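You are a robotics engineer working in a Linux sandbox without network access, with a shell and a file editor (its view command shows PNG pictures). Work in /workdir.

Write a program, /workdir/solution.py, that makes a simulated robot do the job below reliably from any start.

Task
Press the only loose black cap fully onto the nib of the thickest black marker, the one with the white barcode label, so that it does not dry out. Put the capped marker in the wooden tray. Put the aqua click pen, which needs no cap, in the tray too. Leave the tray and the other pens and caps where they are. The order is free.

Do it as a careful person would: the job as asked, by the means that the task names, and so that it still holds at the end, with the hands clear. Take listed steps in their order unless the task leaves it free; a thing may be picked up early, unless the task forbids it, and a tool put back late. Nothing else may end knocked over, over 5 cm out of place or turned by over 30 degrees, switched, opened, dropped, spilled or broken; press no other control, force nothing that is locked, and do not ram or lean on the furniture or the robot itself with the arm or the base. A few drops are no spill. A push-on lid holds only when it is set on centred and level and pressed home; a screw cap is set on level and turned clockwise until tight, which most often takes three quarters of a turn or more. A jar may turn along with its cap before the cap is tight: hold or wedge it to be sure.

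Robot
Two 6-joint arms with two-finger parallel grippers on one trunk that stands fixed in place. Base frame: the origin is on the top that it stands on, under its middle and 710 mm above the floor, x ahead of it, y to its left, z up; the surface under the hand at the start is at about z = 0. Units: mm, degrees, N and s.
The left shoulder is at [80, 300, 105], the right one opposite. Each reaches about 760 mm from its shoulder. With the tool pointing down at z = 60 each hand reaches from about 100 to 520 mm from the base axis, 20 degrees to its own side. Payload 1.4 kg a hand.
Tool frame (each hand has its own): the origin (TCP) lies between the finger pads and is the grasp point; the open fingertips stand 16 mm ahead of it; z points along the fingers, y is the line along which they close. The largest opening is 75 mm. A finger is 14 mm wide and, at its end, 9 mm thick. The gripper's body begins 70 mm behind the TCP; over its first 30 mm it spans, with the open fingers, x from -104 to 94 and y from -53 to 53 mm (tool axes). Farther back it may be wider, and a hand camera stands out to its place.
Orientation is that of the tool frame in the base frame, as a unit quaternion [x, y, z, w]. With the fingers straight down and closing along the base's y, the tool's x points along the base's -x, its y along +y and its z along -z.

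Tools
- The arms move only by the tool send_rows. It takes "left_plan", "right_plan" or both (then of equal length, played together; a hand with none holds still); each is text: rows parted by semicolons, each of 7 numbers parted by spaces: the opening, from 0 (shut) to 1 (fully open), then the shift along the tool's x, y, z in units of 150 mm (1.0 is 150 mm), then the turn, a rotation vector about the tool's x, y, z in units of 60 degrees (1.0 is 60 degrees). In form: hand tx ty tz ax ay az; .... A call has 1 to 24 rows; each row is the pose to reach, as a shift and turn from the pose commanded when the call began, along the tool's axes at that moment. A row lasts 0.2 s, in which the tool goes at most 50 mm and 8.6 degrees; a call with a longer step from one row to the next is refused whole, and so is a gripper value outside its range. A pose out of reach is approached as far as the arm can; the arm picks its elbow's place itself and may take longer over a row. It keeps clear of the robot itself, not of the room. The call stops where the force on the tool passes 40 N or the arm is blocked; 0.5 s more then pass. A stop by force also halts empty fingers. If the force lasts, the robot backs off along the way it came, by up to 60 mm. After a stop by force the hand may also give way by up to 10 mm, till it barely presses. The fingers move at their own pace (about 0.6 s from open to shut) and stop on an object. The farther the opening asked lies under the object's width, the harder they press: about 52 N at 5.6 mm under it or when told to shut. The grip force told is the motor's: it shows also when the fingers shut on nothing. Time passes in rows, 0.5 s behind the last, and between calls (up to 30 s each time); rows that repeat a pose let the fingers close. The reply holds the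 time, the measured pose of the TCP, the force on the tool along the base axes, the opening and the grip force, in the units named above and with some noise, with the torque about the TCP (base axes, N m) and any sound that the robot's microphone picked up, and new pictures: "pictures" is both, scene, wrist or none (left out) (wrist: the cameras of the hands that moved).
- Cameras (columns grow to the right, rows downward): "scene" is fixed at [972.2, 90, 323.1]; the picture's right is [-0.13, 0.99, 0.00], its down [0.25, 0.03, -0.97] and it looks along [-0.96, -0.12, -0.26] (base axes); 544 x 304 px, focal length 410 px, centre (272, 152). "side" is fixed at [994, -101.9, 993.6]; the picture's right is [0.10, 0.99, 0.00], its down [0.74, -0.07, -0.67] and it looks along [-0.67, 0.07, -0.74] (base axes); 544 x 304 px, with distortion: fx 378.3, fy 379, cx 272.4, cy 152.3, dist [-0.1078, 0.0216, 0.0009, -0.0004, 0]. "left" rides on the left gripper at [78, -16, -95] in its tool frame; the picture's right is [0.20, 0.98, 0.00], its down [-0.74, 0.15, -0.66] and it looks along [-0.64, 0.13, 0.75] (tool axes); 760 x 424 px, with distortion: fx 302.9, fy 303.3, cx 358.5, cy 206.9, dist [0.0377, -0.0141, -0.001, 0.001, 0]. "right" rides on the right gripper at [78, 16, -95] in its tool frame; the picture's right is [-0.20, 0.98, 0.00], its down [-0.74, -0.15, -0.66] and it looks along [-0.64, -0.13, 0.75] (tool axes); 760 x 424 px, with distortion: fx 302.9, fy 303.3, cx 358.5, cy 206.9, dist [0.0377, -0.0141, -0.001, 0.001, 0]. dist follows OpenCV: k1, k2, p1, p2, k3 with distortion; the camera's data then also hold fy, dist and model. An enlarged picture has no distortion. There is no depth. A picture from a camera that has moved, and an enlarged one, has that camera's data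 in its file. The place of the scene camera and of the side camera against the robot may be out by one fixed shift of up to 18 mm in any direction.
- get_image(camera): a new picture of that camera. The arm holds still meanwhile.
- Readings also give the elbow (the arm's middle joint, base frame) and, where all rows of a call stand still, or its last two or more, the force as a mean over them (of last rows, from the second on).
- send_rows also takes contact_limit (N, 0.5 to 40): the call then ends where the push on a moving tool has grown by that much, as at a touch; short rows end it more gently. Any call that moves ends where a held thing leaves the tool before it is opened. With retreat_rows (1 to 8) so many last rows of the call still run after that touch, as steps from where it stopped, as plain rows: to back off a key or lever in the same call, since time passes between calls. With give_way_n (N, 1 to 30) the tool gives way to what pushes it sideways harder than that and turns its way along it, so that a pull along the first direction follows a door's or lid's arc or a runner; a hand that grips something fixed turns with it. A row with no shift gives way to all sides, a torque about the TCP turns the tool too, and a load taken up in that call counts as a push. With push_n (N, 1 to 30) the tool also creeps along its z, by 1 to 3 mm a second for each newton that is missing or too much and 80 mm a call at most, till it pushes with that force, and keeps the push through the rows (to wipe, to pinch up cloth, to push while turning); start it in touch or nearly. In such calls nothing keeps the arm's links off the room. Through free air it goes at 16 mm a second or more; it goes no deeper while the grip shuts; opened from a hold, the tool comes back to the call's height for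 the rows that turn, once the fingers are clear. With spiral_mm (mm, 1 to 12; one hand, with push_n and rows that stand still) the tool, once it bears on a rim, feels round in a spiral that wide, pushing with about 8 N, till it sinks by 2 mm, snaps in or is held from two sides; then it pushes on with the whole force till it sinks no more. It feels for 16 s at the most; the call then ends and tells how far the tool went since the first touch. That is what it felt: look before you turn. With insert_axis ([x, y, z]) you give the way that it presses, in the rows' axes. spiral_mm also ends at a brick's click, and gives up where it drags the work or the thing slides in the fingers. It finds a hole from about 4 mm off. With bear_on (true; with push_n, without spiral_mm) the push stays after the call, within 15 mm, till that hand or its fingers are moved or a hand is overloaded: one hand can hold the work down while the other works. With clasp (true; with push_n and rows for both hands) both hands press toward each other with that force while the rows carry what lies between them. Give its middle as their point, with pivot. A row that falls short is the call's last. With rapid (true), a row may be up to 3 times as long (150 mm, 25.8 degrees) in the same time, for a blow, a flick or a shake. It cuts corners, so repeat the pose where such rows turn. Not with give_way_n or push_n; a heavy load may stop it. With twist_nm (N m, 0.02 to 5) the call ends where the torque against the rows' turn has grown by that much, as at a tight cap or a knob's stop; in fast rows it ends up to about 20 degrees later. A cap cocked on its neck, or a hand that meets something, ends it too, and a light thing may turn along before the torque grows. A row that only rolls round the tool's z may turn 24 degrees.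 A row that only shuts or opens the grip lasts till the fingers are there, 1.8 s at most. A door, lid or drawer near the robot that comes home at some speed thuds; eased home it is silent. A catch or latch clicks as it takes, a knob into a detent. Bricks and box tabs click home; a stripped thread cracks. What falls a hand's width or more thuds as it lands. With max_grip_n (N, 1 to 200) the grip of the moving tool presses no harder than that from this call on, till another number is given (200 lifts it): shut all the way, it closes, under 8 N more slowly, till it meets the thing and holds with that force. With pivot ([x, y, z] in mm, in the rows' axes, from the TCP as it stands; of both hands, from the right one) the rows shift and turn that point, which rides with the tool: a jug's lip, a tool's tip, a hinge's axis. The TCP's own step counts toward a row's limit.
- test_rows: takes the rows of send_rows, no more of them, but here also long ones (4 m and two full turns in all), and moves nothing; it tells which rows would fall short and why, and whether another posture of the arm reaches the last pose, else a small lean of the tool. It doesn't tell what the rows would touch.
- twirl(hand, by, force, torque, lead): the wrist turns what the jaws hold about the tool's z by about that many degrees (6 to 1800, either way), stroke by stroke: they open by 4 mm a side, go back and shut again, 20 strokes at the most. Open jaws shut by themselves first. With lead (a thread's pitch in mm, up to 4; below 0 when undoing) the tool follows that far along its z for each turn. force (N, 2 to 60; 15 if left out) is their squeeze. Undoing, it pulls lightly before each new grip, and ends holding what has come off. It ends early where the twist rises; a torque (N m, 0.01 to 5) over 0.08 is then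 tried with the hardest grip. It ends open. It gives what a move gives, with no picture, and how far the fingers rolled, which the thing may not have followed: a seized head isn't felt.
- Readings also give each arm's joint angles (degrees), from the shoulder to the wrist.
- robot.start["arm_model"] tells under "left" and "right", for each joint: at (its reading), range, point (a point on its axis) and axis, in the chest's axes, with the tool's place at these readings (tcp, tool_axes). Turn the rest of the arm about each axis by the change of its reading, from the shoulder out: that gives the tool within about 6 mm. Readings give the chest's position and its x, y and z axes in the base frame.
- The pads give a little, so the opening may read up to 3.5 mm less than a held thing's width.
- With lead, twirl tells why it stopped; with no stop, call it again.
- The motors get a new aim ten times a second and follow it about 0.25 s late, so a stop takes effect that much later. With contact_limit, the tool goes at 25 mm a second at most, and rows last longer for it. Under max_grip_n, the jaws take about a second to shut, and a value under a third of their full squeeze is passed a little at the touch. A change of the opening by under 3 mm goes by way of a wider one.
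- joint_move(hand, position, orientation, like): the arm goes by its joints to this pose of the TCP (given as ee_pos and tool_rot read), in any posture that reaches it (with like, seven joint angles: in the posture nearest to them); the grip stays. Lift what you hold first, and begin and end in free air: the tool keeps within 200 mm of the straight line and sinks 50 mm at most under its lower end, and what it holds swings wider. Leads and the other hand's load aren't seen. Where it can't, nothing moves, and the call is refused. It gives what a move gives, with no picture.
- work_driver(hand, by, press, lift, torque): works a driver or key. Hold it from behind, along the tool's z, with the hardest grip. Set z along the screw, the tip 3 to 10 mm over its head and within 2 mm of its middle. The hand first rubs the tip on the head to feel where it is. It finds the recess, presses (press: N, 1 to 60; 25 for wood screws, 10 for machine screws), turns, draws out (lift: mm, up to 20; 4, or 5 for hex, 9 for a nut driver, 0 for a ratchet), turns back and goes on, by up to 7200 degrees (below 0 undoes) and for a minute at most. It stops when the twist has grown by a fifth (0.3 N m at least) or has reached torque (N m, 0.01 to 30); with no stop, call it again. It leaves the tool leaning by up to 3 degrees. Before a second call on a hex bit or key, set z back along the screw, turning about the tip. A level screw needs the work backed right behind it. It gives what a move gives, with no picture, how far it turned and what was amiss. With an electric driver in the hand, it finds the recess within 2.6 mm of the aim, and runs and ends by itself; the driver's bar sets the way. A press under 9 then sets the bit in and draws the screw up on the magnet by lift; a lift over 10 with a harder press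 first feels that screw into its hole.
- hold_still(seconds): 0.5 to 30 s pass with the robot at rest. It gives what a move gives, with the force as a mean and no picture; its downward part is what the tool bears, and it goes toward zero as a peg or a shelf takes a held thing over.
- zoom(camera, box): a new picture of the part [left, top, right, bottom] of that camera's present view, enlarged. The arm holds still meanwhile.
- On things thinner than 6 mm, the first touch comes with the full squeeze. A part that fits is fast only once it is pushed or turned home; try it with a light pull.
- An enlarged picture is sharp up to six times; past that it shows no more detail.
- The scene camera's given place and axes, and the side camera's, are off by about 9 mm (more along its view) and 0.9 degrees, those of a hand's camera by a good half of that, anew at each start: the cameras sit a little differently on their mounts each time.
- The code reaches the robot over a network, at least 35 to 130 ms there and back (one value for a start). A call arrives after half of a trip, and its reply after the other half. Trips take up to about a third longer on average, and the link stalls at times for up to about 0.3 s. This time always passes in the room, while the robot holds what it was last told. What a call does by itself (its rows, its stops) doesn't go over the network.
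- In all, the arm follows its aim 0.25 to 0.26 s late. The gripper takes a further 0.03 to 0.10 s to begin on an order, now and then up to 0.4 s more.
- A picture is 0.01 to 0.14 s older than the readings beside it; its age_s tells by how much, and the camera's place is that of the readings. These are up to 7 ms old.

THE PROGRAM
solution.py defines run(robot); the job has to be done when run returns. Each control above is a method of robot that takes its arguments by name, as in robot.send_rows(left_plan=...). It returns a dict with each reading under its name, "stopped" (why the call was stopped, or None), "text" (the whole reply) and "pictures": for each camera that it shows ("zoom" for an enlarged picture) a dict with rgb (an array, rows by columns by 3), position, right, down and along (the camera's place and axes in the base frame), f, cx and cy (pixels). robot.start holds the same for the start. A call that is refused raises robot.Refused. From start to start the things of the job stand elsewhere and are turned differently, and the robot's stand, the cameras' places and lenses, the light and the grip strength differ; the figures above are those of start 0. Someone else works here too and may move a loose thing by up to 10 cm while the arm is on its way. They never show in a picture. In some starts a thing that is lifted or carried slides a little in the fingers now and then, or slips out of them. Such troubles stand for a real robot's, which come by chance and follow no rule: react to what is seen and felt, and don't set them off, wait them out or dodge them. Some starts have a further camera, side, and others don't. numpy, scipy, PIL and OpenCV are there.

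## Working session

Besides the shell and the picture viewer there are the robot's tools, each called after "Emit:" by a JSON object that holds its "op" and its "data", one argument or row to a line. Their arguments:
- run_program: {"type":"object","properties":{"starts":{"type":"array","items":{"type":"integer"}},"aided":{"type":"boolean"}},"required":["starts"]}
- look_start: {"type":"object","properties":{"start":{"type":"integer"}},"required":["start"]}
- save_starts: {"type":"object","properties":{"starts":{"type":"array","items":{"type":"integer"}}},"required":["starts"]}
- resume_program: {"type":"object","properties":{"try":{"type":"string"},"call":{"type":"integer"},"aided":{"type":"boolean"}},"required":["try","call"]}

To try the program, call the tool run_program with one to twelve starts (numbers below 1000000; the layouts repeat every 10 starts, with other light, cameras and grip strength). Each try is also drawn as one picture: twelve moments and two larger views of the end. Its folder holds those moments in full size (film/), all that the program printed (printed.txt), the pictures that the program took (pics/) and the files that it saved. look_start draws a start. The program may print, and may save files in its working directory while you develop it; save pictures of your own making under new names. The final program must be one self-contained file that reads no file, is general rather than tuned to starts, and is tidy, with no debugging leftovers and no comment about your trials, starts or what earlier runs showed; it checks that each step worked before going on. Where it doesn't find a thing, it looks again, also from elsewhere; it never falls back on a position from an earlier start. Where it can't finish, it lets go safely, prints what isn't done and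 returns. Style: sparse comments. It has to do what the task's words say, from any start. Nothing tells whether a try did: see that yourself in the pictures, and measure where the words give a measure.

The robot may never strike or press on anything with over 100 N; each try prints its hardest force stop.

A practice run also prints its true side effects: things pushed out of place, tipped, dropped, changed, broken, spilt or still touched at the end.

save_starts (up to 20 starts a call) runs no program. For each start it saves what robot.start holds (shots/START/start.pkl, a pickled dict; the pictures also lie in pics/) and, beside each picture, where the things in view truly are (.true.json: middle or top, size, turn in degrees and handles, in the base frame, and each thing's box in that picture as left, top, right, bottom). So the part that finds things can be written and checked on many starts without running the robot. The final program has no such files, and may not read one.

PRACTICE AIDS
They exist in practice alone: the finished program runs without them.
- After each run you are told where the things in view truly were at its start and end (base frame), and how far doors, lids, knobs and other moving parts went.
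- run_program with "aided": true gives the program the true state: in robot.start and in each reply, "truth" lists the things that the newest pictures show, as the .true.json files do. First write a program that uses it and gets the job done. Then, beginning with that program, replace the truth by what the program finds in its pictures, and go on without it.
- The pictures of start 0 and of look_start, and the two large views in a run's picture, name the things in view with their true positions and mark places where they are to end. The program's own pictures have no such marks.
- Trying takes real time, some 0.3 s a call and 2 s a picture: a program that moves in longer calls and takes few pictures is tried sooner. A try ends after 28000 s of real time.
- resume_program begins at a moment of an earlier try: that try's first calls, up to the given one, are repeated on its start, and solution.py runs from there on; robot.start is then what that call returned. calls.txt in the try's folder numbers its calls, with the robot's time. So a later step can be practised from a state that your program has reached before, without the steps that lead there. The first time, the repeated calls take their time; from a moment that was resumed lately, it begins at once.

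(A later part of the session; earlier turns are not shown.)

```bash
cd /workdir && cat src/p3.py
```

```text
class Eyes:
    """The hand cameras, calibrated on the fingertips, and a map of where the table is bare."""

    MAP_CENTRE, MAP_HALF, MAP_STEP = (320, 0), 240, 4

    def __init__(self, rig):
        self.rig = rig
        self.lens, self.white, self.mounts = {}, {}, {hand: [] for hand in HANDS}
        self.bare = np.zeros([2 * self.MAP_HALF // self.MAP_STEP + 1] * 2, np.uint8)

    def look(self, hand, axis=None, span=None, margin=10, show_held=False):
        """A picture from a hand; with axis, enlarged on that span of its stations."""
        rig = self.rig
        p, R = rig.pose(hand)
        picture = rig.picture(hand, None if axis is None else self.box(hand, axis.to_tool(p, R), span, margin))
        if hand not in self.lens:
            self.lens[hand] = lens = View(picture, R.T @ (picture['position'] - p))
            lens.axes = lens.axes @ R
            colour = np.median((lens.rgb[:140] + 1) / (lens.grey[:140, :, None] + 1), (0, 1))
            self.white[hand] = colour / colour.mean()
        lens, mounts = self.lens[hand], self.mounts[hand]
        view = View(picture, p + R @ lens.position, self.white[hand])
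        if axis is None and rig.gap(hand) > 70 and len(mounts) < 5:
            error = mount_error(view, p, R, rig.gap(hand))
            if error is not None:
                mounts.append(lens.position + error)
                lens.position = np.median(mounts, 0)
                view.position = p + R @ lens.position
        for side in (1, -1):
            view.hide(finger_corners(p, R, rig.gap(hand), side), 1.5)
        view.hide(p + np.array([(x, y, z) for x, z in ((5, -55), (-90, -50), (5, -80)) for y in (-70, 70)]) @ R.T)
        if not show_held:
            view.hide_spheres(np.vstack([rig.spheres(OTHER[hand]), rig.arms[hand].fixtures()]))
            for holder in HANDS:
                if rig.held[holder]:
                    ends = rig.held_axis(holder).at(np.array([-8, rig.held[holder][0].length + 8]))
                    view.hide(np.vstack([circle(end, ends[1] - ends[0], 12, 8) for end in ends]))
        if axis is None and p[2] > 90:
            _, clutter, seen = view.plan(view.clutter(), self.MAP_CENTRE, self.MAP_HALF, 4, self.MAP_STEP)
            self.bare[seen] = clutter[seen] < .08
        return view

    def box(self, hand, axis, span, margin):
        lens = self.lens[hand]
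        size = np.array(lens.grey.shape[::-1]) - 1
        uv = lens.project((axis.at(np.array(span))[:, None] + margin * np.vstack([np.eye(3), -np.eye(3)])).reshape(-1, 3))
        low, high = np.clip(uv.min(0), 0, size), np.clip(uv.max(0), 0, size)
        half = size / 2 * max(((high - low) / size).max(), .2)
        middle = np.clip((low + high) / 2, half, size - half)
        return np.r_[middle - half, middle + half]

    def cells(self, points):
        cells = np.round((points[..., :2] - self.MAP_CENTRE + self.MAP_HALF) / self.MAP_STEP).astype(int)
        return np.clip(cells, 0, len(self.bare) - 1)

    def mark(self, thing, axis, bare):
        ends = self.cells(axis.at(np.array([0, thing.length])))[:, ::-1]
        cv2.line(self.bare, *map(tuple, ends.tolist()), int(bare), 11 if bare else 4)

    def roomiest(self, footprints, near):
        """Table points, ordered by how much bare table lies around a footprint (offsets) put there."""
        room = cv2.distanceTransform(np.pad(self.bare, 1), cv2.DIST_L2, 5)[1:-1, 1:-1] * self.MAP_STEP
        spots = np.array([(x, y, 0) for x in range(170, 451, 15) for y in range(-180, 181, 15)], float)
        ranked = []
        for k, footprint in enumerate(footprints):
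            around = room[tuple(np.moveaxis(self.cells(spots[:, None] + footprint), -1, 0))]
            score = np.minimum(around, 55).min(1) + .1 * around.mean(1) - .03 * np.linalg.norm(spots - near, axis=1)
            ranked += [(value, k, spot) for value, spot in zip(score, spots)]
        return [(k, spot) for _, k, spot in sorted(ranked, key=lambda entry: -entry[0])]


# ---------------------------------------------------------------- pressing the cap on

def pose_for(hold, axis, station, roll=0.0):
    """Tool pose that brings a held axis onto the given one."""
    R = aligned(hold.direction, axis.direction, roll)
    return axis.at(station) - R @ hold.at(station), R


class Coupling:
    """Brings the nib (left hand) into the cap (right hand), watched by the right camera."""

    STIFFNESS = np.array([280, 280, 270, 12.5, 12.5, 12]) * 1e3  # N mm per radian

    def __init__(self, rig, eyes):
        self.rig, self.eyes = rig, eyes
        # The marker as the right camera sees it, which takes in both arms' reading errors.
        self.nib = rig.held['left'][1]
        self.aims = None

    def cap(self):
        return self.rig.held_axis('right')

    def marker(self):
        return self.nib.to_base(*self.rig.pose('left'))

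    def depth(self):
        marker = self.marker()
        return (self.cap().origin - marker.origin) @ marker.direction

    def offset(self):
        marker, cap = self.marker(), self.cap()
        return norm(np.cross(marker.at(max(self.depth(), 8)) - cap.origin, cap.direction))

    def see_cap(self, view, reach):
        span = (0, 20)
        axis = slide(view, CAP, self.cap(), span, reach, (-8, 0, 8))
        axis, _, good = fit(view, CAP, axis, span, (3, 6), 1.5, .5)
        if good.mean() < .55:
            return False
        self.rig.held['right'] = CAP, axis.to_tool(*self.rig.pose('right'))
        return True

    def see_nib(self, view, reach):
        """The nib's steps are much alike at other distances, so several distances are tried."""
        span, best = (0, 40), (.58, None)
        for depth in sorted(np.arange(-reach, reach + 1, 7), key=abs):
            guess = slide(view, MARKER, self.marker(), span, reach, (-10, -5, 0, 5, 10), depth)
            axis, S, good = fit(view, MARKER, guess, span, (10, 6), 2.0, .5)
            quality = good[S < 32].sum() / max(np.sum(S < 32), 90)
            if quality > best[0]:
                best = quality, axis
            if quality > .8:
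                break
        if best[1]:
            self.nib = best[1].to_tool(*self.rig.pose('left'))
        return best[1] is not None

    def left_pose(self, line, depth, R):
        """Left tool pose, turned as little as may be from R, with the marker so deep along line."""
        R = Rot.align_vectors([line.direction], [R @ self.nib.direction])[0].as_matrix() @ R
        return line.origin - R @ self.nib.at(depth), R

    def line_up(self):
        """Servo the nib, which waits beyond the cap as the camera looks, to just before the middle of the mouth."""
        rig = self.rig
        for step in range(9):
            cap = self.cap()
            view = self.eyes.look('right', cap, (-45, 14), 14 if step else 45, show_held=True)
            cap_seen = self.see_cap(view, 4)
            view.hide(np.vstack([circle(end, cap.direction, CAP.radius, 12) for end in self.cap().at(np.array([0, 30]))]), 1)
            if not (cap_seen and self.see_nib(view, 7 if step else 28)):
                raise Setback('cap and nib are not seen well')
            cap = self.cap()
            if step > 1 and self.offset() < (.8 if step < 5 else 2) and angle(self.marker().direction, -cap.direction) < 3:
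                return
            if step == 0:
                self.draw_back(12)
            line = Axis(cap.origin, -cap.direction)
            rig.glide('left', *self.left_pose(line, -3 if step else -12, rig.pose('left')[1]), step=8)
        raise Setback('the nib could not be lined up')

    def draw_back(self, clear):
        """Move the marker back along itself until its tip is so far before the mouth."""
        way = self.depth() + clear
        if way > 0:
            self.rig.glide('left', self.rig.pose('left')[0] + self.marker().direction * way, step=6)

    def drive(self, steps):
        """Play (depth, force, sway, tilt) steps. The aims lead each joint by what that force bends it."""
        rig = self.rig
        if self.aims is None:
            self.rest = {hand: (*rig.pose(hand), rig.joints(hand)) for hand in HANDS}
            self.aims = {hand: rig.pose(hand) for hand in HANDS}
            self.line = Axis(self.cap().origin, -self.cap().direction)
        across = triad(self.line.direction, self.rest['right'][1][:, 1])[:, 1:]
        paths = {hand: [] for hand in HANDS}
        for depth, force, sway, tilt in steps:
            tilted = Rot.from_rotvec(across @ tilt, degrees=True).apply(self.line.direction)
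            poses = {'left': self.left_pose(Axis(self.line.origin + across @ sway, tilted), depth, self.rest['left'][1]),
                     'right': self.rest['right'][:2]}
            for hand, arm in rig.arms.items():
                q = arm.solve(*poses[hand], self.rest[hand][2])[0]
                points, axes = arm.forward(q)[2:]
                torques = np.cross(axes, self.line.origin - points) @ self.line.direction * -SIDE[hand] * force
                paths[hand].append(arm.forward(q + np.degrees(torques / self.STIFFNESS))[:2])
        origins, self.aims = self.aims, None
        rig.play(paths, origins)
        self.aims = {hand: path[-1] for hand, path in paths.items()}

    def push(self, depths, forces):
        self.drive([(depth, force, (0, 0), (0, 0)) for depth, force in np.broadcast(depths, forces)])

    def seat(self):
        """Enter the cap; tilted and circling under a light push, the neck's step slips past the rim."""
        load = 2.0
        self.push(np.linspace(0, NECK + 3, 8), 0)
        self.push(NECK + 3, [load / 2, load])
        for attempt, radius in enumerate((5, 7, 9, 7, 10, 12, 9, 12)):
            if not 10 < self.depth() < SHOULDER + 9 or self.offset() > 9:
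                raise Setback('the nib missed the cap')
            if self.depth() > NECK + 6.5:
                return
            tilt = 4 * heading(90 * (attempt // 3))[:2]
            swells = [min(1, phase / 90, (540 - phase) / 90) for phase in range(30, 541, 30)]
            self.drive([(NECK + 3, load, radius * swell * heading(30 * k)[:2], tilt * swell) for k, swell in enumerate(swells)])
            self.push(np.linspace(NECK + 6, SHOULDER + 2, 4), load)
        raise Setback('the cap does not slide over the neck')

    def press(self):
        """Press harder until the cap snaps home, ease off and try it with a light pull."""
        heard = len(self.rig.sounds)

        def sounded(word):
            return any(word in sound for sound in self.rig.sounds[heard:])

        for force in range(4, 23, 2):
            self.push(SHOULDER + 2, [force - 1, force])
            if sounded('snap') or self.offset() > 12:
                break
        self.push(SHOULDER, np.r_[np.arange(force - 1.5, 0, -1.5), 0])
        home = self.depth()
        self.push(SHOULDER, [-1, -2, -3, -3])
        fast = self.depth() > home - 5 and not sounded('pop')
        self.push(self.depth(), [-2, -1, 0])
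        if not fast:
            raise Setback('the cap does not hold')
```

```bash
cd /workdir && cat src/p4.py; cat dev.py; cat ed.py; cat tr.sh
```

```text
# ---------------------------------------------------------------- the job

# A grasp is a hand and the direction, in its tool frame, in which the thing's stations grow.
EASY_GRASPS = [(hand, pitched(sign, pitch)) for pitch in (0, 12, -15) for hand in HANDS for sign in (1, -1)]
FAR_GRASPS = [(hand, pitched(sign, pitch)) for pitch in (24, 34) for hand in HANDS for sign in (1, -1)]
CAP_GRASPS = [('right', pitched(-1, pitch)) for pitch in (-15, -8, -22, 0)]
NIB_GRASPS = [('left', pitched(1, pitch)) for pitch in (12, 22, 0)]
ROLLS = (0, 10, -10, 20, -20, 30, -30)
MIDDLE = np.array([270, -20, 0.0])
SURE = {CAP: .8, MARKER: .7, CAPPED: .7, PEN: .8, TRAY: .8}


def hold_of(thing, direction):
    """Where a thing that rests on the table comes to lie in a hand whose fingertips touch the table."""
    height = thing.length / 2 if abs(direction[2]) > .9 else thing.radius
    return Axis.through(np.array([0, 0, 16.5 - height]), direction, thing.grip)


def flat_distance(a, b):
    return norm((a - b)[:2])


class Job:
    def __init__(self, robot):
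        self.rig = Rig(robot)
        self.eyes = Eyes(self.rig)
        self.seen = self.rig.last_seen
        self.surveyed = self.capped = False
        self.failed_couplings = 0
        self.stowed = set()

    # ------------------------------------------------------------ looking

    def park(self, hand):
        rig = self.rig
        rig.opening[hand] = 1.0
        rig.travel(hand, np.array([290, 270 * SIDE[hand], 150.0]), aligned(pitched(1, 0), heading(180)))

    def overlook(self, spot, distance, hands=HANDS, wish=None, first_roll=0):
        """Bring a free hand's camera over a spot, or as near as it gets; wish is a (hand, rotation) to try first."""
        rig = self.rig
        hands = sorted((hand for hand in hands if not rig.held[hand]), key=lambda hand: norm(rig.arms[hand].base - spot))
        if not hands:
            raise Setback('no hand is free to look')
        spot = at_height(spot, 8)
        for _ in range(25):
            options = [wish] if wish and wish[0] in hands else []
            options += [(hand, aligned(pitched(1, pitch), turn(UP, roll) @ level(rig.arms[hand].base - spot)))
                        for hand in hands for pitch in (0, 12, 24) for roll in (first_roll, 0, 40, -40, 80, -80)]
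            for hand, R in options:
                p = spot - R @ [-22, 0, distance]
                if rig.arms[hand].ease(p, R) > 8:
                    rig.opening[hand] = 1.0
                    rig.travel(hand, p, R)
                    return hand
            spot = spot + 30 * level([300, 170 * SIDE[hands[0]] + .1, 0] - spot)
        raise Setback('no place to look from')

    def survey(self):
        """Calibrate the cameras, map the table and note where each thing seems to lie."""
        rig, best = self.rig, {}
        for hand in HANDS:
            rig.rise(hand, 148)
        for hand in HANDS:
            self.park(hand)
        for hand in HANDS:
            for k, (x, y) in enumerate([(330, 130), (170, 170), (200, 20), (330, 260), (400, 60), (260, 100)]):
                if k > 2 and len(self.eyes.mounts[hand]) > 2:
                    break
                spot = np.array([x, y * SIDE[hand], 0.0])
                self.overlook(spot, 142, [hand])
                view = self.eyes.look(hand)
                for thing in (CAP, MARKER, PEN, TRAY):
                    if best.get(thing, 0) < .9:
                        for quality, axis in sightings(view, thing, spot, 240)[:1]:
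                            if quality > best.get(thing, .45):
                                best[thing], self.seen[thing] = quality, axis
            self.park(hand)
        self.surveyed = True

    def examine(self, thing, axis, grasps):
        """Look closely at a lead, following it if it has moved. Returns the thing's axis, or None."""
        doubts = 0
        for _ in range(6):
            spot = axis.at(thing.length / 2)
            grasp = None if doubts or thing is TRAY else next(self.ways_to_take(thing, axis, grasps), None)
            wish = grasp and (grasp[0], aligned(grasp[1], axis.settled(0).direction, grasp[2]))
            hand = self.overlook(spot, 142 if thing is TRAY else 105, wish=wish, first_roll=-40 * doubts)
            view = self.eyes.look(hand)
            found = sightings(view, thing, spot, 135)
            if not found or found[0][0] < .4:
                return None
            quality, axis = found[0]
            if flat_distance(axis.at(thing.length / 2), spot) > 40:
                continue
            if thing.black:
                quality, axis = best_match(self.eyes.look(hand, axis, (0, thing.length), 20), thing, axis, 8, True)
                if axis.upright():
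                    quality, axis = match(view, thing, axis, 2)
            if quality > SURE[thing]:
                self.seen[thing] = axis = axis.settled(thing.grip)
                return axis
            doubts += 1
            if doubts > 1 or quality < .35:
                break
        return None

    def find(self, thing, grasps=()):
        """Search the table, beginning where the thing was last seen."""
        origin, tried = MIDDLE, []
        if thing in self.seen:
            origin = self.seen[thing].at(thing.grip)
            axis = self.examine(thing, self.seen[thing], grasps)
            if axis:
                return axis
        spots = [np.array([x, y, 0.0]) for x in (150, 270, 390) for y in (-300, -180, -60, 60, 180, 300)]
        for spot in sorted(spots, key=lambda spot: flat_distance(spot, origin)):
            view = self.eyes.look(self.overlook(spot, 142))
            for quality, lead in sightings(view, thing, spot, 240)[:2]:
                place = lead.at(thing.length / 2)
                if quality > .45 and (quality > .85 or all(flat_distance(place, other) > 40 for other in tried)):
                    tried.append(place)
                    axis = self.examine(thing, lead, grasps)
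                    if axis:
                        return axis
        raise NotFound(thing)

    # ------------------------------------------------------------ picking up and putting down

    def reaches(self, hand, hold, axis, station, roll=0, margin=10):
        """Whether the hand can come down to bring a held axis onto the given one."""
        arm = self.rig.arms[hand]
        p, R = pose_for(hold, axis.settled(station), station, roll)
        return arm.ease(p, R) > margin and arm.ease(at_height(p, CARRY_HEIGHT), R) > margin / 3

    def ways_to_take(self, thing, axis, wanted):
        """Yields (hand, direction, roll): the wanted grasps first, then the easy ones of a free hand, and so on."""
        spare = sorted(EASY_GRASPS + FAR_GRASPS, key=lambda grasp: bool(self.rig.held[grasp[0]]))
        tiers = [(wanted, [0], 10), (wanted, [0], 3), (spare, [0], 10), (spare, ROLLS, 2)]
        if axis.upright():
            tiers = [([(hand, -UP * np.sign(axis.direction[2])) for hand in HANDS], (0, 40, -40, 80, -80), 10)]
        for grasps, rolls, margin in tiers:
            for roll in rolls:
                for hand, direction in grasps:
                    if self.reaches(hand, hold_of(thing, direction), axis, thing.grip, roll, margin):
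                        yield hand, direction, roll

    def look_down(self, hand, thing, axis):
        """The thing's axis seen from just above it, or None if it is no longer there."""
        if thing.black:
            view = self.eyes.look(hand, None if axis.upright() else axis, (0, thing.length), 22)
            quality, seen = match(view, thing, axis, 16)
            return seen.settled(thing.grip) if quality > .55 else None
        for quality, seen in sightings(self.eyes.look(hand), thing, axis.at(thing.grip), 80):
            if quality > .7 and flat_distance(seen.at(thing.grip), axis.at(thing.grip)) < 40:
                return seen if seen.direction @ axis.direction > 0 else seen.flipped(thing.length)
        return None

    def pick(self, thing, hand, direction, roll):
        """Take the thing from where it was last seen; returns whether it is held."""
        rig, axis, hold = self.rig, self.seen[thing], hold_of(thing, direction)
        for step, rise in enumerate((36, 20, 20, 20, 20)):
            p, R = pose_for(hold, axis, thing.grip, roll)
            p = p + rise * UP + level(R[:, 0]) * max(thing.length / 2 - 44, 0)
            rig.opening[hand] = (2 * thing.radius + (20 if step else 36)) / FULL_OPENING
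            (rig.glide if step else rig.travel)(hand, p, R)
            before, axis = axis, self.look_down(hand, thing, axis)
            if axis is None:
                rig.rise(hand, CARRY_HEIGHT)
                return False
            self.seen[thing] = axis
            if step and flat_distance(axis.at(thing.grip), before.at(thing.grip)) < 4:
                break
        p, R = pose_for(hold, axis, thing.grip, roll)
        rig.glide(hand, p + 12 * UP, R, step=8)
        if flat_distance(rig.pose(hand)[0], p) < 7 and rig.touch_down(hand, p[2]) < (8 if thing.black else 16):
            rig.grip(hand, 0)
            if -4.5 < rig.gap(hand) - 2 * thing.radius < 4.5:
                rig.held[hand] = thing, hold
                self.eyes.mark(thing, axis, bare=True)
                rig.rise(hand, CARRY_HEIGHT)
                return True
            rig.grip(hand, 2 * thing.radius + 20)
        rig.rise(hand, CARRY_HEIGHT)
        return False

    def lower(self, hand, p):
        rig = self.rig
        rig.glide(hand, p + 22 * UP, step=12)
        return rig.touch_down(hand, p[2])

    def let_go(self, hand):
        rig = self.rig
        self.eyes.mark(rig.held[hand][0], rig.held_axis(hand), bare=False)
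        rig.forget_hold(hand)
        rig.grip(hand, rig.gap(hand) + 13)
        rig.rise(hand, CARRY_HEIGHT)

    def lay_aside(self, hand, grasps=()):
        """Lay the held thing on bare table, where one of the given grasps can take it."""
        rig = self.rig
        thing, hold = rig.held[hand]
        if hold.upright():
            # Set down leaning, it settles on its side.
            hold = hold_of(thing, pitched(-np.sign(hold.direction[2]), 34))
            rig.held[hand] = thing, hold
        azimuths = range(0, 360, 20)
        stations = np.linspace(0, thing.length, 7) - thing.grip
        ranked = self.eyes.roomiest([np.outer(stations, heading(azimuth)) for azimuth in azimuths], rig.pose(hand)[0])
        for k, spot in ranked[:3000:3]:
            axis = Axis.through(at_height(spot, thing.radius), heading(azimuths[k]), thing.grip)
            if self.reaches(hand, hold, axis, thing.grip, margin=16) and (not grasps or any(
                    self.reaches(taker, hold_of(thing, direction), axis, thing.grip, margin=26) for taker, direction in grasps[:2])):
                p, R = pose_for(hold, axis, thing.grip)
                rig.travel(hand, at_height(p, CARRY_HEIGHT), R)
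                self.lower(hand, p)
                return self.let_go(hand)
        raise Setback(f'no bare place for the {thing.name}')

    def fetch(self, thing, wanted):
        """Get the thing into one of the wanted grasps, if need be by way of a better place. Returns the hand."""
        rig, misses = self.rig, []
        for _ in range(9):
            axis = self.find(thing, wanted)
            misses = [place for place in misses if flat_distance(place, axis.at(thing.grip)) < 30]
            ways = list(islice(self.ways_to_take(thing, axis, wanted), len(misses) + 1))
            if not ways:
                raise Setback(f'the {thing.name} lies out of reach')
            hand, direction, roll = ways[len(misses) % len(ways)]
            if rig.held[hand]:
                self.lay_aside(hand)
            if not self.pick(thing, hand, direction, roll):
                misses.append(axis.at(thing.grip))
            elif roll == 0 and any(hand == taker and np.allclose(direction, way) for taker, way in wanted):
                return hand
            else:
                self.lay_aside(hand, wanted)
        raise Setback(f'the {thing.name} could not be picked up')

    # ------------------------------------------------------------ capping

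    def capping_line(self, attempt):
        """A level line from the cap's mouth along the marker, over bare table as the right camera sees it."""
        rig = self.rig
        direction = heading((160, 150, 170)[attempt % 3])
        line = Axis(np.array([0, 0, CARRY_HEIGHT]), direction)
        cap_hold, marker_hold = rig.held['right'][1], rig.held['left'][1]
        p, R = pose_for(cap_hold, line.flipped(0), 0, 45)
        camera = p + R @ self.eyes.lens['right'].position
        watched = line.at(np.linspace(-15, 45, 5))
        backdrop = camera + (watched - camera) * camera[2] / (camera[2] - line.origin[2])
        for _, spot in self.eyes.roomiest([np.vstack([backdrop, line.at(np.linspace(-35, 90, 6))])], MIDDLE):
            there = line.moved(spot)
            if (rig.arms['right'].ease(*pose_for(cap_hold, there.flipped(0), 0, 45)) > 22
                    and all(rig.arms['left'].ease(*pose_for(marker_hold, there, depth, 45)) > 22 for depth in (-15, SHOULDER))):
                return there
        raise Setback('no place to put the cap on')

    def put_cap_on(self, attempt):
        rig = self.rig
        for _ in range(2):
            for hand, thing, grasps in (('left', MARKER, NIB_GRASPS), ('right', CAP, CAP_GRASPS)):
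                if not rig.held[hand]:
                    self.fetch(thing, grasps)
        if not (rig.held['left'] and rig.held['right']):
            raise Setback('marker and cap could not both be picked up')
        line = self.capping_line(attempt)
        coupling = Coupling(rig, self.eyes)
        p, R = pose_for(rig.held['left'][1], line, 6, 45)
        aside = p + 80 * level(np.cross(line.direction, UP)) + 30 * line.direction
        rig.travel('left', aside, R)
        rig.travel('right', *pose_for(rig.held['right'][1], line.flipped(0), 0, 45))
        if not coupling.see_cap(self.eyes.look('right', coupling.cap(), (0, 25), 20, show_held=True), 12):
            self.lay_aside('right', CAP_GRASPS)
            raise Setback('the cap is not held well')
        rig.glide('right', *pose_for(rig.held['right'][1], line.flipped(0), 0, 45))
        try:
            rig.glide('left', p + 40 * np.cross(line.direction, rig.pose('right')[1][:, 1]), R, step=12)
            coupling.line_up()
            coupling.seat()
            coupling.press()
        except Setback:
            coupling.draw_back(20)
            rig.glide('left', aside, R, step=12)
            self.failed_couplings += 1
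            if self.failed_couplings % 2 == 0:
                self.empty_hands()
            raise
        self.capped = True
        hold = rig.held['left'][1]
        rig.held = {'left': (CAPPED, Axis.through(hold.at(SHOULDER), hold.direction, CAP.length)), 'right': None}
        rig.grip('right', 42)
        p, R = rig.pose('right')
        rig.glide('right', p - 55 * R[:, 2], step=10)
        self.park('right')

    # ------------------------------------------------------------ the tray

    def berths(self, thing, tray, lane):
        """The two ways round that the thing can lie along the tray."""
        middle = at_height(tray.at(TRAY.grip), tray.at(TRAY.grip)[2] - TRAY.radius + 4 + thing.radius) + lane
        return [Axis.through(middle, sign * level(tray.direction), thing.length / 2) for sign in (1, -1)]

    def berth_for(self, hand, hold, thing, tray, lane, rolls, margin):
        for roll in rolls:
            for berth in self.berths(thing, tray, lane):
                if self.reaches(hand, hold, berth, thing.grip, roll, margin):
                    return berth, roll
        return None

    def lane(self, thing, tray):
        """Offset from the tray's middle line, away from what already lies in it."""
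        across = np.cross(UP, level(tray.direction))
        for other in self.stowed - {thing}:
            return across * np.copysign(21, across @ (tray.at(TRAY.grip) - self.seen[other].at(other.grip)))
        return across * np.copysign(15, across @ (MIDDLE - tray.at(TRAY.grip)))

    def stow(self, thing):
        rig = self.rig
        tray = self.find(TRAY)
        lane = self.lane(thing, tray)
        for choice, rolls, margin in ((EASY_GRASPS, [0], 14), (EASY_GRASPS + FAR_GRASPS, [0], 8), (FAR_GRASPS, ROLLS, 4)):
            grasps = [(hand, direction) for hand, direction in choice
                      if self.berth_for(hand, hold_of(thing, direction), thing, tray, lane, rolls, margin)]
            if grasps:
                break
        else:
            raise Setback('the tray is out of reach')
        hand = next((hand for hand in HANDS if rig.held[hand]), None)
        if hand and not self.berth_for(hand, rig.held[hand][1], thing, tray, lane, rolls, margin):
            self.lay_aside(hand, grasps)
            hand = None
        hand = hand or self.fetch(thing, grasps)
        hold, low = rig.held[hand][1], False
        for _ in range(7):
            berth = self.berth_for(hand, hold, thing, tray, lane, ROLLS, 2)
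            if berth is None:
                raise Setback('the tray has moved out of reach')
            p, R = pose_for(hold, berth[0], thing.grip, berth[1])
            (rig.glide if low else rig.travel)(hand, p + 32 * UP if low else at_height(p, CARRY_HEIGHT + 6), R)
            found = sightings(self.eyes.look(hand), TRAY, p, 120)
            if not found or found[0][0] < .6:
                rig.rise(hand, CARRY_HEIGHT)
                raise Setback('the tray is not where it was')
            moved = flat_distance(found[0][1].at(TRAY.grip), tray.at(TRAY.grip))
            turned = 90 - abs(90 - angle(found[0][1].direction, tray.direction))
            tray = found[0][1] if found[0][1].direction @ tray.direction > 0 else found[0][1].flipped(TRAY.length)
            across = np.cross(UP, level(tray.direction))
            self.seen[TRAY], lane = tray, across * np.copysign(norm(lane), across @ lane)
            still = moved < 14 and turned < 8
            if low and still:
                berth = self.berth_for(hand, hold, thing, tray, lane, [berth[1]], 0) or berth
                p = pose_for(hold, berth[0], thing.grip, berth[1])[0]
                rig.glide(hand, p + 32 * UP)
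                if self.lower(hand, p) < 13:
                    return self.let_go(hand)
                still = False
            low = still
        raise Setback(f'the {thing.name} could not be laid in the tray')

    def check_tray(self, things):
        """Note which of the things are seen lying wholly inside the tray."""
        self.stowed = set()
        tray = self.find(TRAY)
        hands = [min(HANDS, key=lambda hand: norm(self.rig.arms[hand].base - tray.at(TRAY.grip)))]
        for offset in (0, 45, -45):
            middle = tray.at(TRAY.grip)
            along = level(tray.direction) * np.sign(tray.direction @ (self.rig.arms[hands[0]].base - middle))
            wish = hands[0], aligned(pitched(1, 0), turn(UP, offset) @ along)
            view = self.eyes.look(self.overlook(middle, 120, hands, wish, offset))
            for _, tray in sightings(view, TRAY, middle, 60):
                frame = triad(level(tray.direction), UP)[:, [0, 2]]
                inner = np.array([TRAY.length, TRAY_WIDTH]) / 2 - TRAY_WALL + 3
                for thing in set(things) - self.stowed:
                    for quality, axis in sightings(view, thing, middle, 75)[:1]:
                        ends = axis.at(np.array([.1, .9]) * thing.length) - tray.at(TRAY.grip)
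                        if quality > SURE[thing] - .08 and (np.abs(ends @ frame) < inner).all():
                            self.stowed.add(thing)
                            self.seen[thing] = axis
            if self.stowed == set(things):
                break

    # ------------------------------------------------------------ the whole

    def work(self, attempt):
        if not self.surveyed:
            self.survey()
        if not self.capped:
            self.put_cap_on(attempt)
        wanted = [CAPPED, PEN]
        for thing in sorted(wanted, key=lambda thing: not any(held and held[0] is thing for held in self.rig.held.values())):
            if thing not in self.stowed:
                self.stow(thing)
                self.check_tray(self.stowed | {thing})
        if self.stowed != set(wanted):
            raise Setback('not both things are seen in the tray')

    def empty_hands(self):
        for hand in HANDS:
            if self.rig.held[hand]:
                self.lay_aside(hand)

    def recover(self, setback):
        rig = self.rig
        for hand in HANDS:
            if not rig.held[hand] and rig.gap(hand) < 15:
                rig.grip(hand, 40)
            rig.rise(hand, CARRY_HEIGHT)
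        if isinstance(setback, NotFound):
            self.empty_hands()
            if setback.thing is CAPPED:
                self.find(MARKER)
                self.capped = False

    def finish(self):
        """Put down what is still held and take the hands away."""
        for _ in range(4):
            try:
                self.empty_hands()
                for hand in HANDS:
                    self.park(hand)
                return
            except (Setback, self.rig.robot.Refused) as setback:
                print('Setback:', setback)


def run(robot):
    job, setback = Job(robot), None
    for attempt in range(14):
        try:
            if setback:
                job.recover(setback)
            job.work(attempt)
            break
        except (Setback, robot.Refused) as error:
            setback = error
            print('Setback:', error)
    job.finish()
    undone = ['the marker is not capped'] * (not job.capped)
    undone += [f'the {thing.name} is not in the tray' for thing in (CAPPED, PEN) if thing not in job.stowed]
    print('Not done: ' + '; '.join(undone) if undone else 'Done: the capped marker and the aqua pen lie in the tray.')
import pickle,os,time,traceback,functools
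np.set_printoptions(precision=1,suppress=True,linewidth=180)
LOG=[]; STACK=[]; RIG=[]; LINES=[]; NCALL=[0]
_print=print
def say(*a):
    t=RIG[0].state['t'] if RIG else 0
    LINES.append('%5.0f c%-3d p%-3d '%(t,NCALL[0],len(LOG))+' '*len(STACK)+' '.join(map(str,a)))
def print(*a): say('!!',*a); _print(*a)
def fmt(x):
    if isinstance(x,Thing): return x.name
    if isinstance(x,Axis): return 'Ax(%s az%.0f el%.0f)'%(x.origin.round().astype(int),np.degrees(np.arctan2(x.direction[1],x.direction[0])),np.degrees(np.arcsin(x.direction[2])))
    if isinstance(x,float): return '%.2f'%x
    if isinstance(x,np.ndarray): return str(x.round(2))
    if isinstance(x,(list,tuple,set)): return '['+' '.join(map(fmt,x))+']' if len(x)<4 else '..'
    if isinstance(x,View): return ''
    return str(x)
def trace(owner,name,enter=False,post=None):
    f=getattr(owner,name) if owner else globals()[name]
    @functools.wraps(f)
    def g(*a,**k):
        args=' '.join(fmt(x) for x in (a[1:] if owner else a))
        if enter: say('>',name,args)
        STACK.append(name)
        try: r=f(*a,**k)
        finally: STACK.pop()
        if post: 
            m=post(a,r)
            if m: say(name,m)
        elif not enter or r is not None: say(name,'' if enter else args,'->',fmt(r))
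        return r
    if owner: setattr(owner,name,g)
    else: globals()[name]=g
_picture=Rig.picture
def picture(self,hand,box=None):
    p=_picture(self,hand,box); NCALL[0]+=1
    st={k:v for k,v in self.state.items() if k not in('pictures','arm_model','text')}
    LOG.append(dict(hand=hand,box=box,state=st,cam={k:v for k,v in p.items() if k!='rgb'},jpg=cv2.imencode('.png',np.asarray(p['rgb']))[1],tag='/'.join(STACK),held={h:v and (v[0].name,v[1].origin,v[1].direction) for h,v in self.held.items()}))
    return p
Rig.picture=picture
_note=Rig.note
def note(self,reply):
    NCALL[0]+=1
    if not RIG: RIG.append(self)
    if NCALL[0]>560: raise RuntimeError('call budget of the trial')
    ex=[l[:150] for l in reply['text'].split('\n') if l and not any(l.startswith(k) for k in('t:','left_','right_','chest','left joints','right joints')) and 'by as much as was asked' not in l]
    if ex: say('TEXT',ex)
    _note(self,reply)
Rig.note=note
if 'Job' in globals():
    for n in('survey','find','pick','lay_aside','put_cap_on','stow','recover','finish'): trace(Job,n,True)
    trace(Job,'examine',post=lambda a,r:a[1].name+' '+fmt(r)); trace(Job,'look_down',post=lambda a,r:fmt(r)); trace(Job,'capping_line')
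    trace(Job,'check_tray',True,post=lambda a,r:fmt(a[0].stowed))
    trace(None,'sightings',post=lambda a,r:a[1].name+' '+fmt(r[:1]))
    trace(None,'match',post=lambda a,r:'' if 'sightings' in STACK else fmt(r))
    trace(Rig,'touch_down',post=lambda a,r:'%.1f z=%.1f F=%s'%(r,a[0].pose(a[1])[0][2],a[0].state[a[1]+'_wrist_force']))
    trace(Rig,'grip',post=lambda a,r:'%s %.0f gap %.1f f %.0f'%(a[1],a[2],a[0].gap(a[1]),a[0].state[a[1]+'_grip_force']))
    trace(Coupling,'see_cap',post=lambda a,r:'%s %s'%(r,fmt(a[0].rig.held['right'][1])))
    def cp(c):
        R=c.rig.pose('right')[1]; m=c.marker(); cap=c.cap(); d=c.depth(); o=m.at(max(d,8))-cap.origin; o-=cap.direction*(o@cap.direction)
        return 'depth %.1f off %s ang %.1f'%(d,R.T@o,angle(m.direction,-cap.direction))
    trace(Coupling,'see_nib',post=lambda a,r:'%s %s'%(r,cp(a[0])))
    def dr(a,r):
        c=a[0]; S=c.rig.state
        if os.path.exists('/workdir/PICS'): c.eyes.look('right',c.cap(),(-45,14),14,show_held=True)
        return 'to %.0f F%.1f: %s Fm %.1f %.1f gaps %.1f %.1f'%(*a[1][-1][:2],cp(c),np.dot(S['left_wrist_force'],c.line.direction),np.dot(S['right_wrist_force'],c.line.direction),S['left_finger_gap'],S['right_finger_gap'])
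    trace(Coupling,'drive',post=dr)
_run=run
def run(robot):
    if 'arm_model' not in robot.start: robot.start['arm_model']=pickle.load(open('/workdir/shots/2/start.pkl','rb'))['arm_model']
    try: _run(robot)
    except Exception: say(traceback.format_exc()); raise
    finally:
        pickle.dump((LOG,robot.start['arm_model']),open('log.pkl','wb')); open('trace.txt','w').write('\n'.join(LINES)+'\n')
def sub(f,a,b,cnt=1):
    s=open(f).read(); assert a in s,(f,a); open(f,'w').write(s.replace(a,b,cnt))
def between(f,a,b,new):
    s=open(f).read(); i=s.index(a); j=s.index(b,i) if b else len(s); open(f,'w').write(s[:i]+new+s[j:])
p1,p2,p3,p4=['src/p%d.py'%i for i in (1,2,3,4)]
#!/bin/sh
# tr.sh run grep-pattern [first last]
grep -v -E ' (sightings|match) ' runs/$1*/trace.txt | grep -E "${2:-.}" | cut -c1-${W:-150} | sed -n "${3:-1},${4:-60}p"
```

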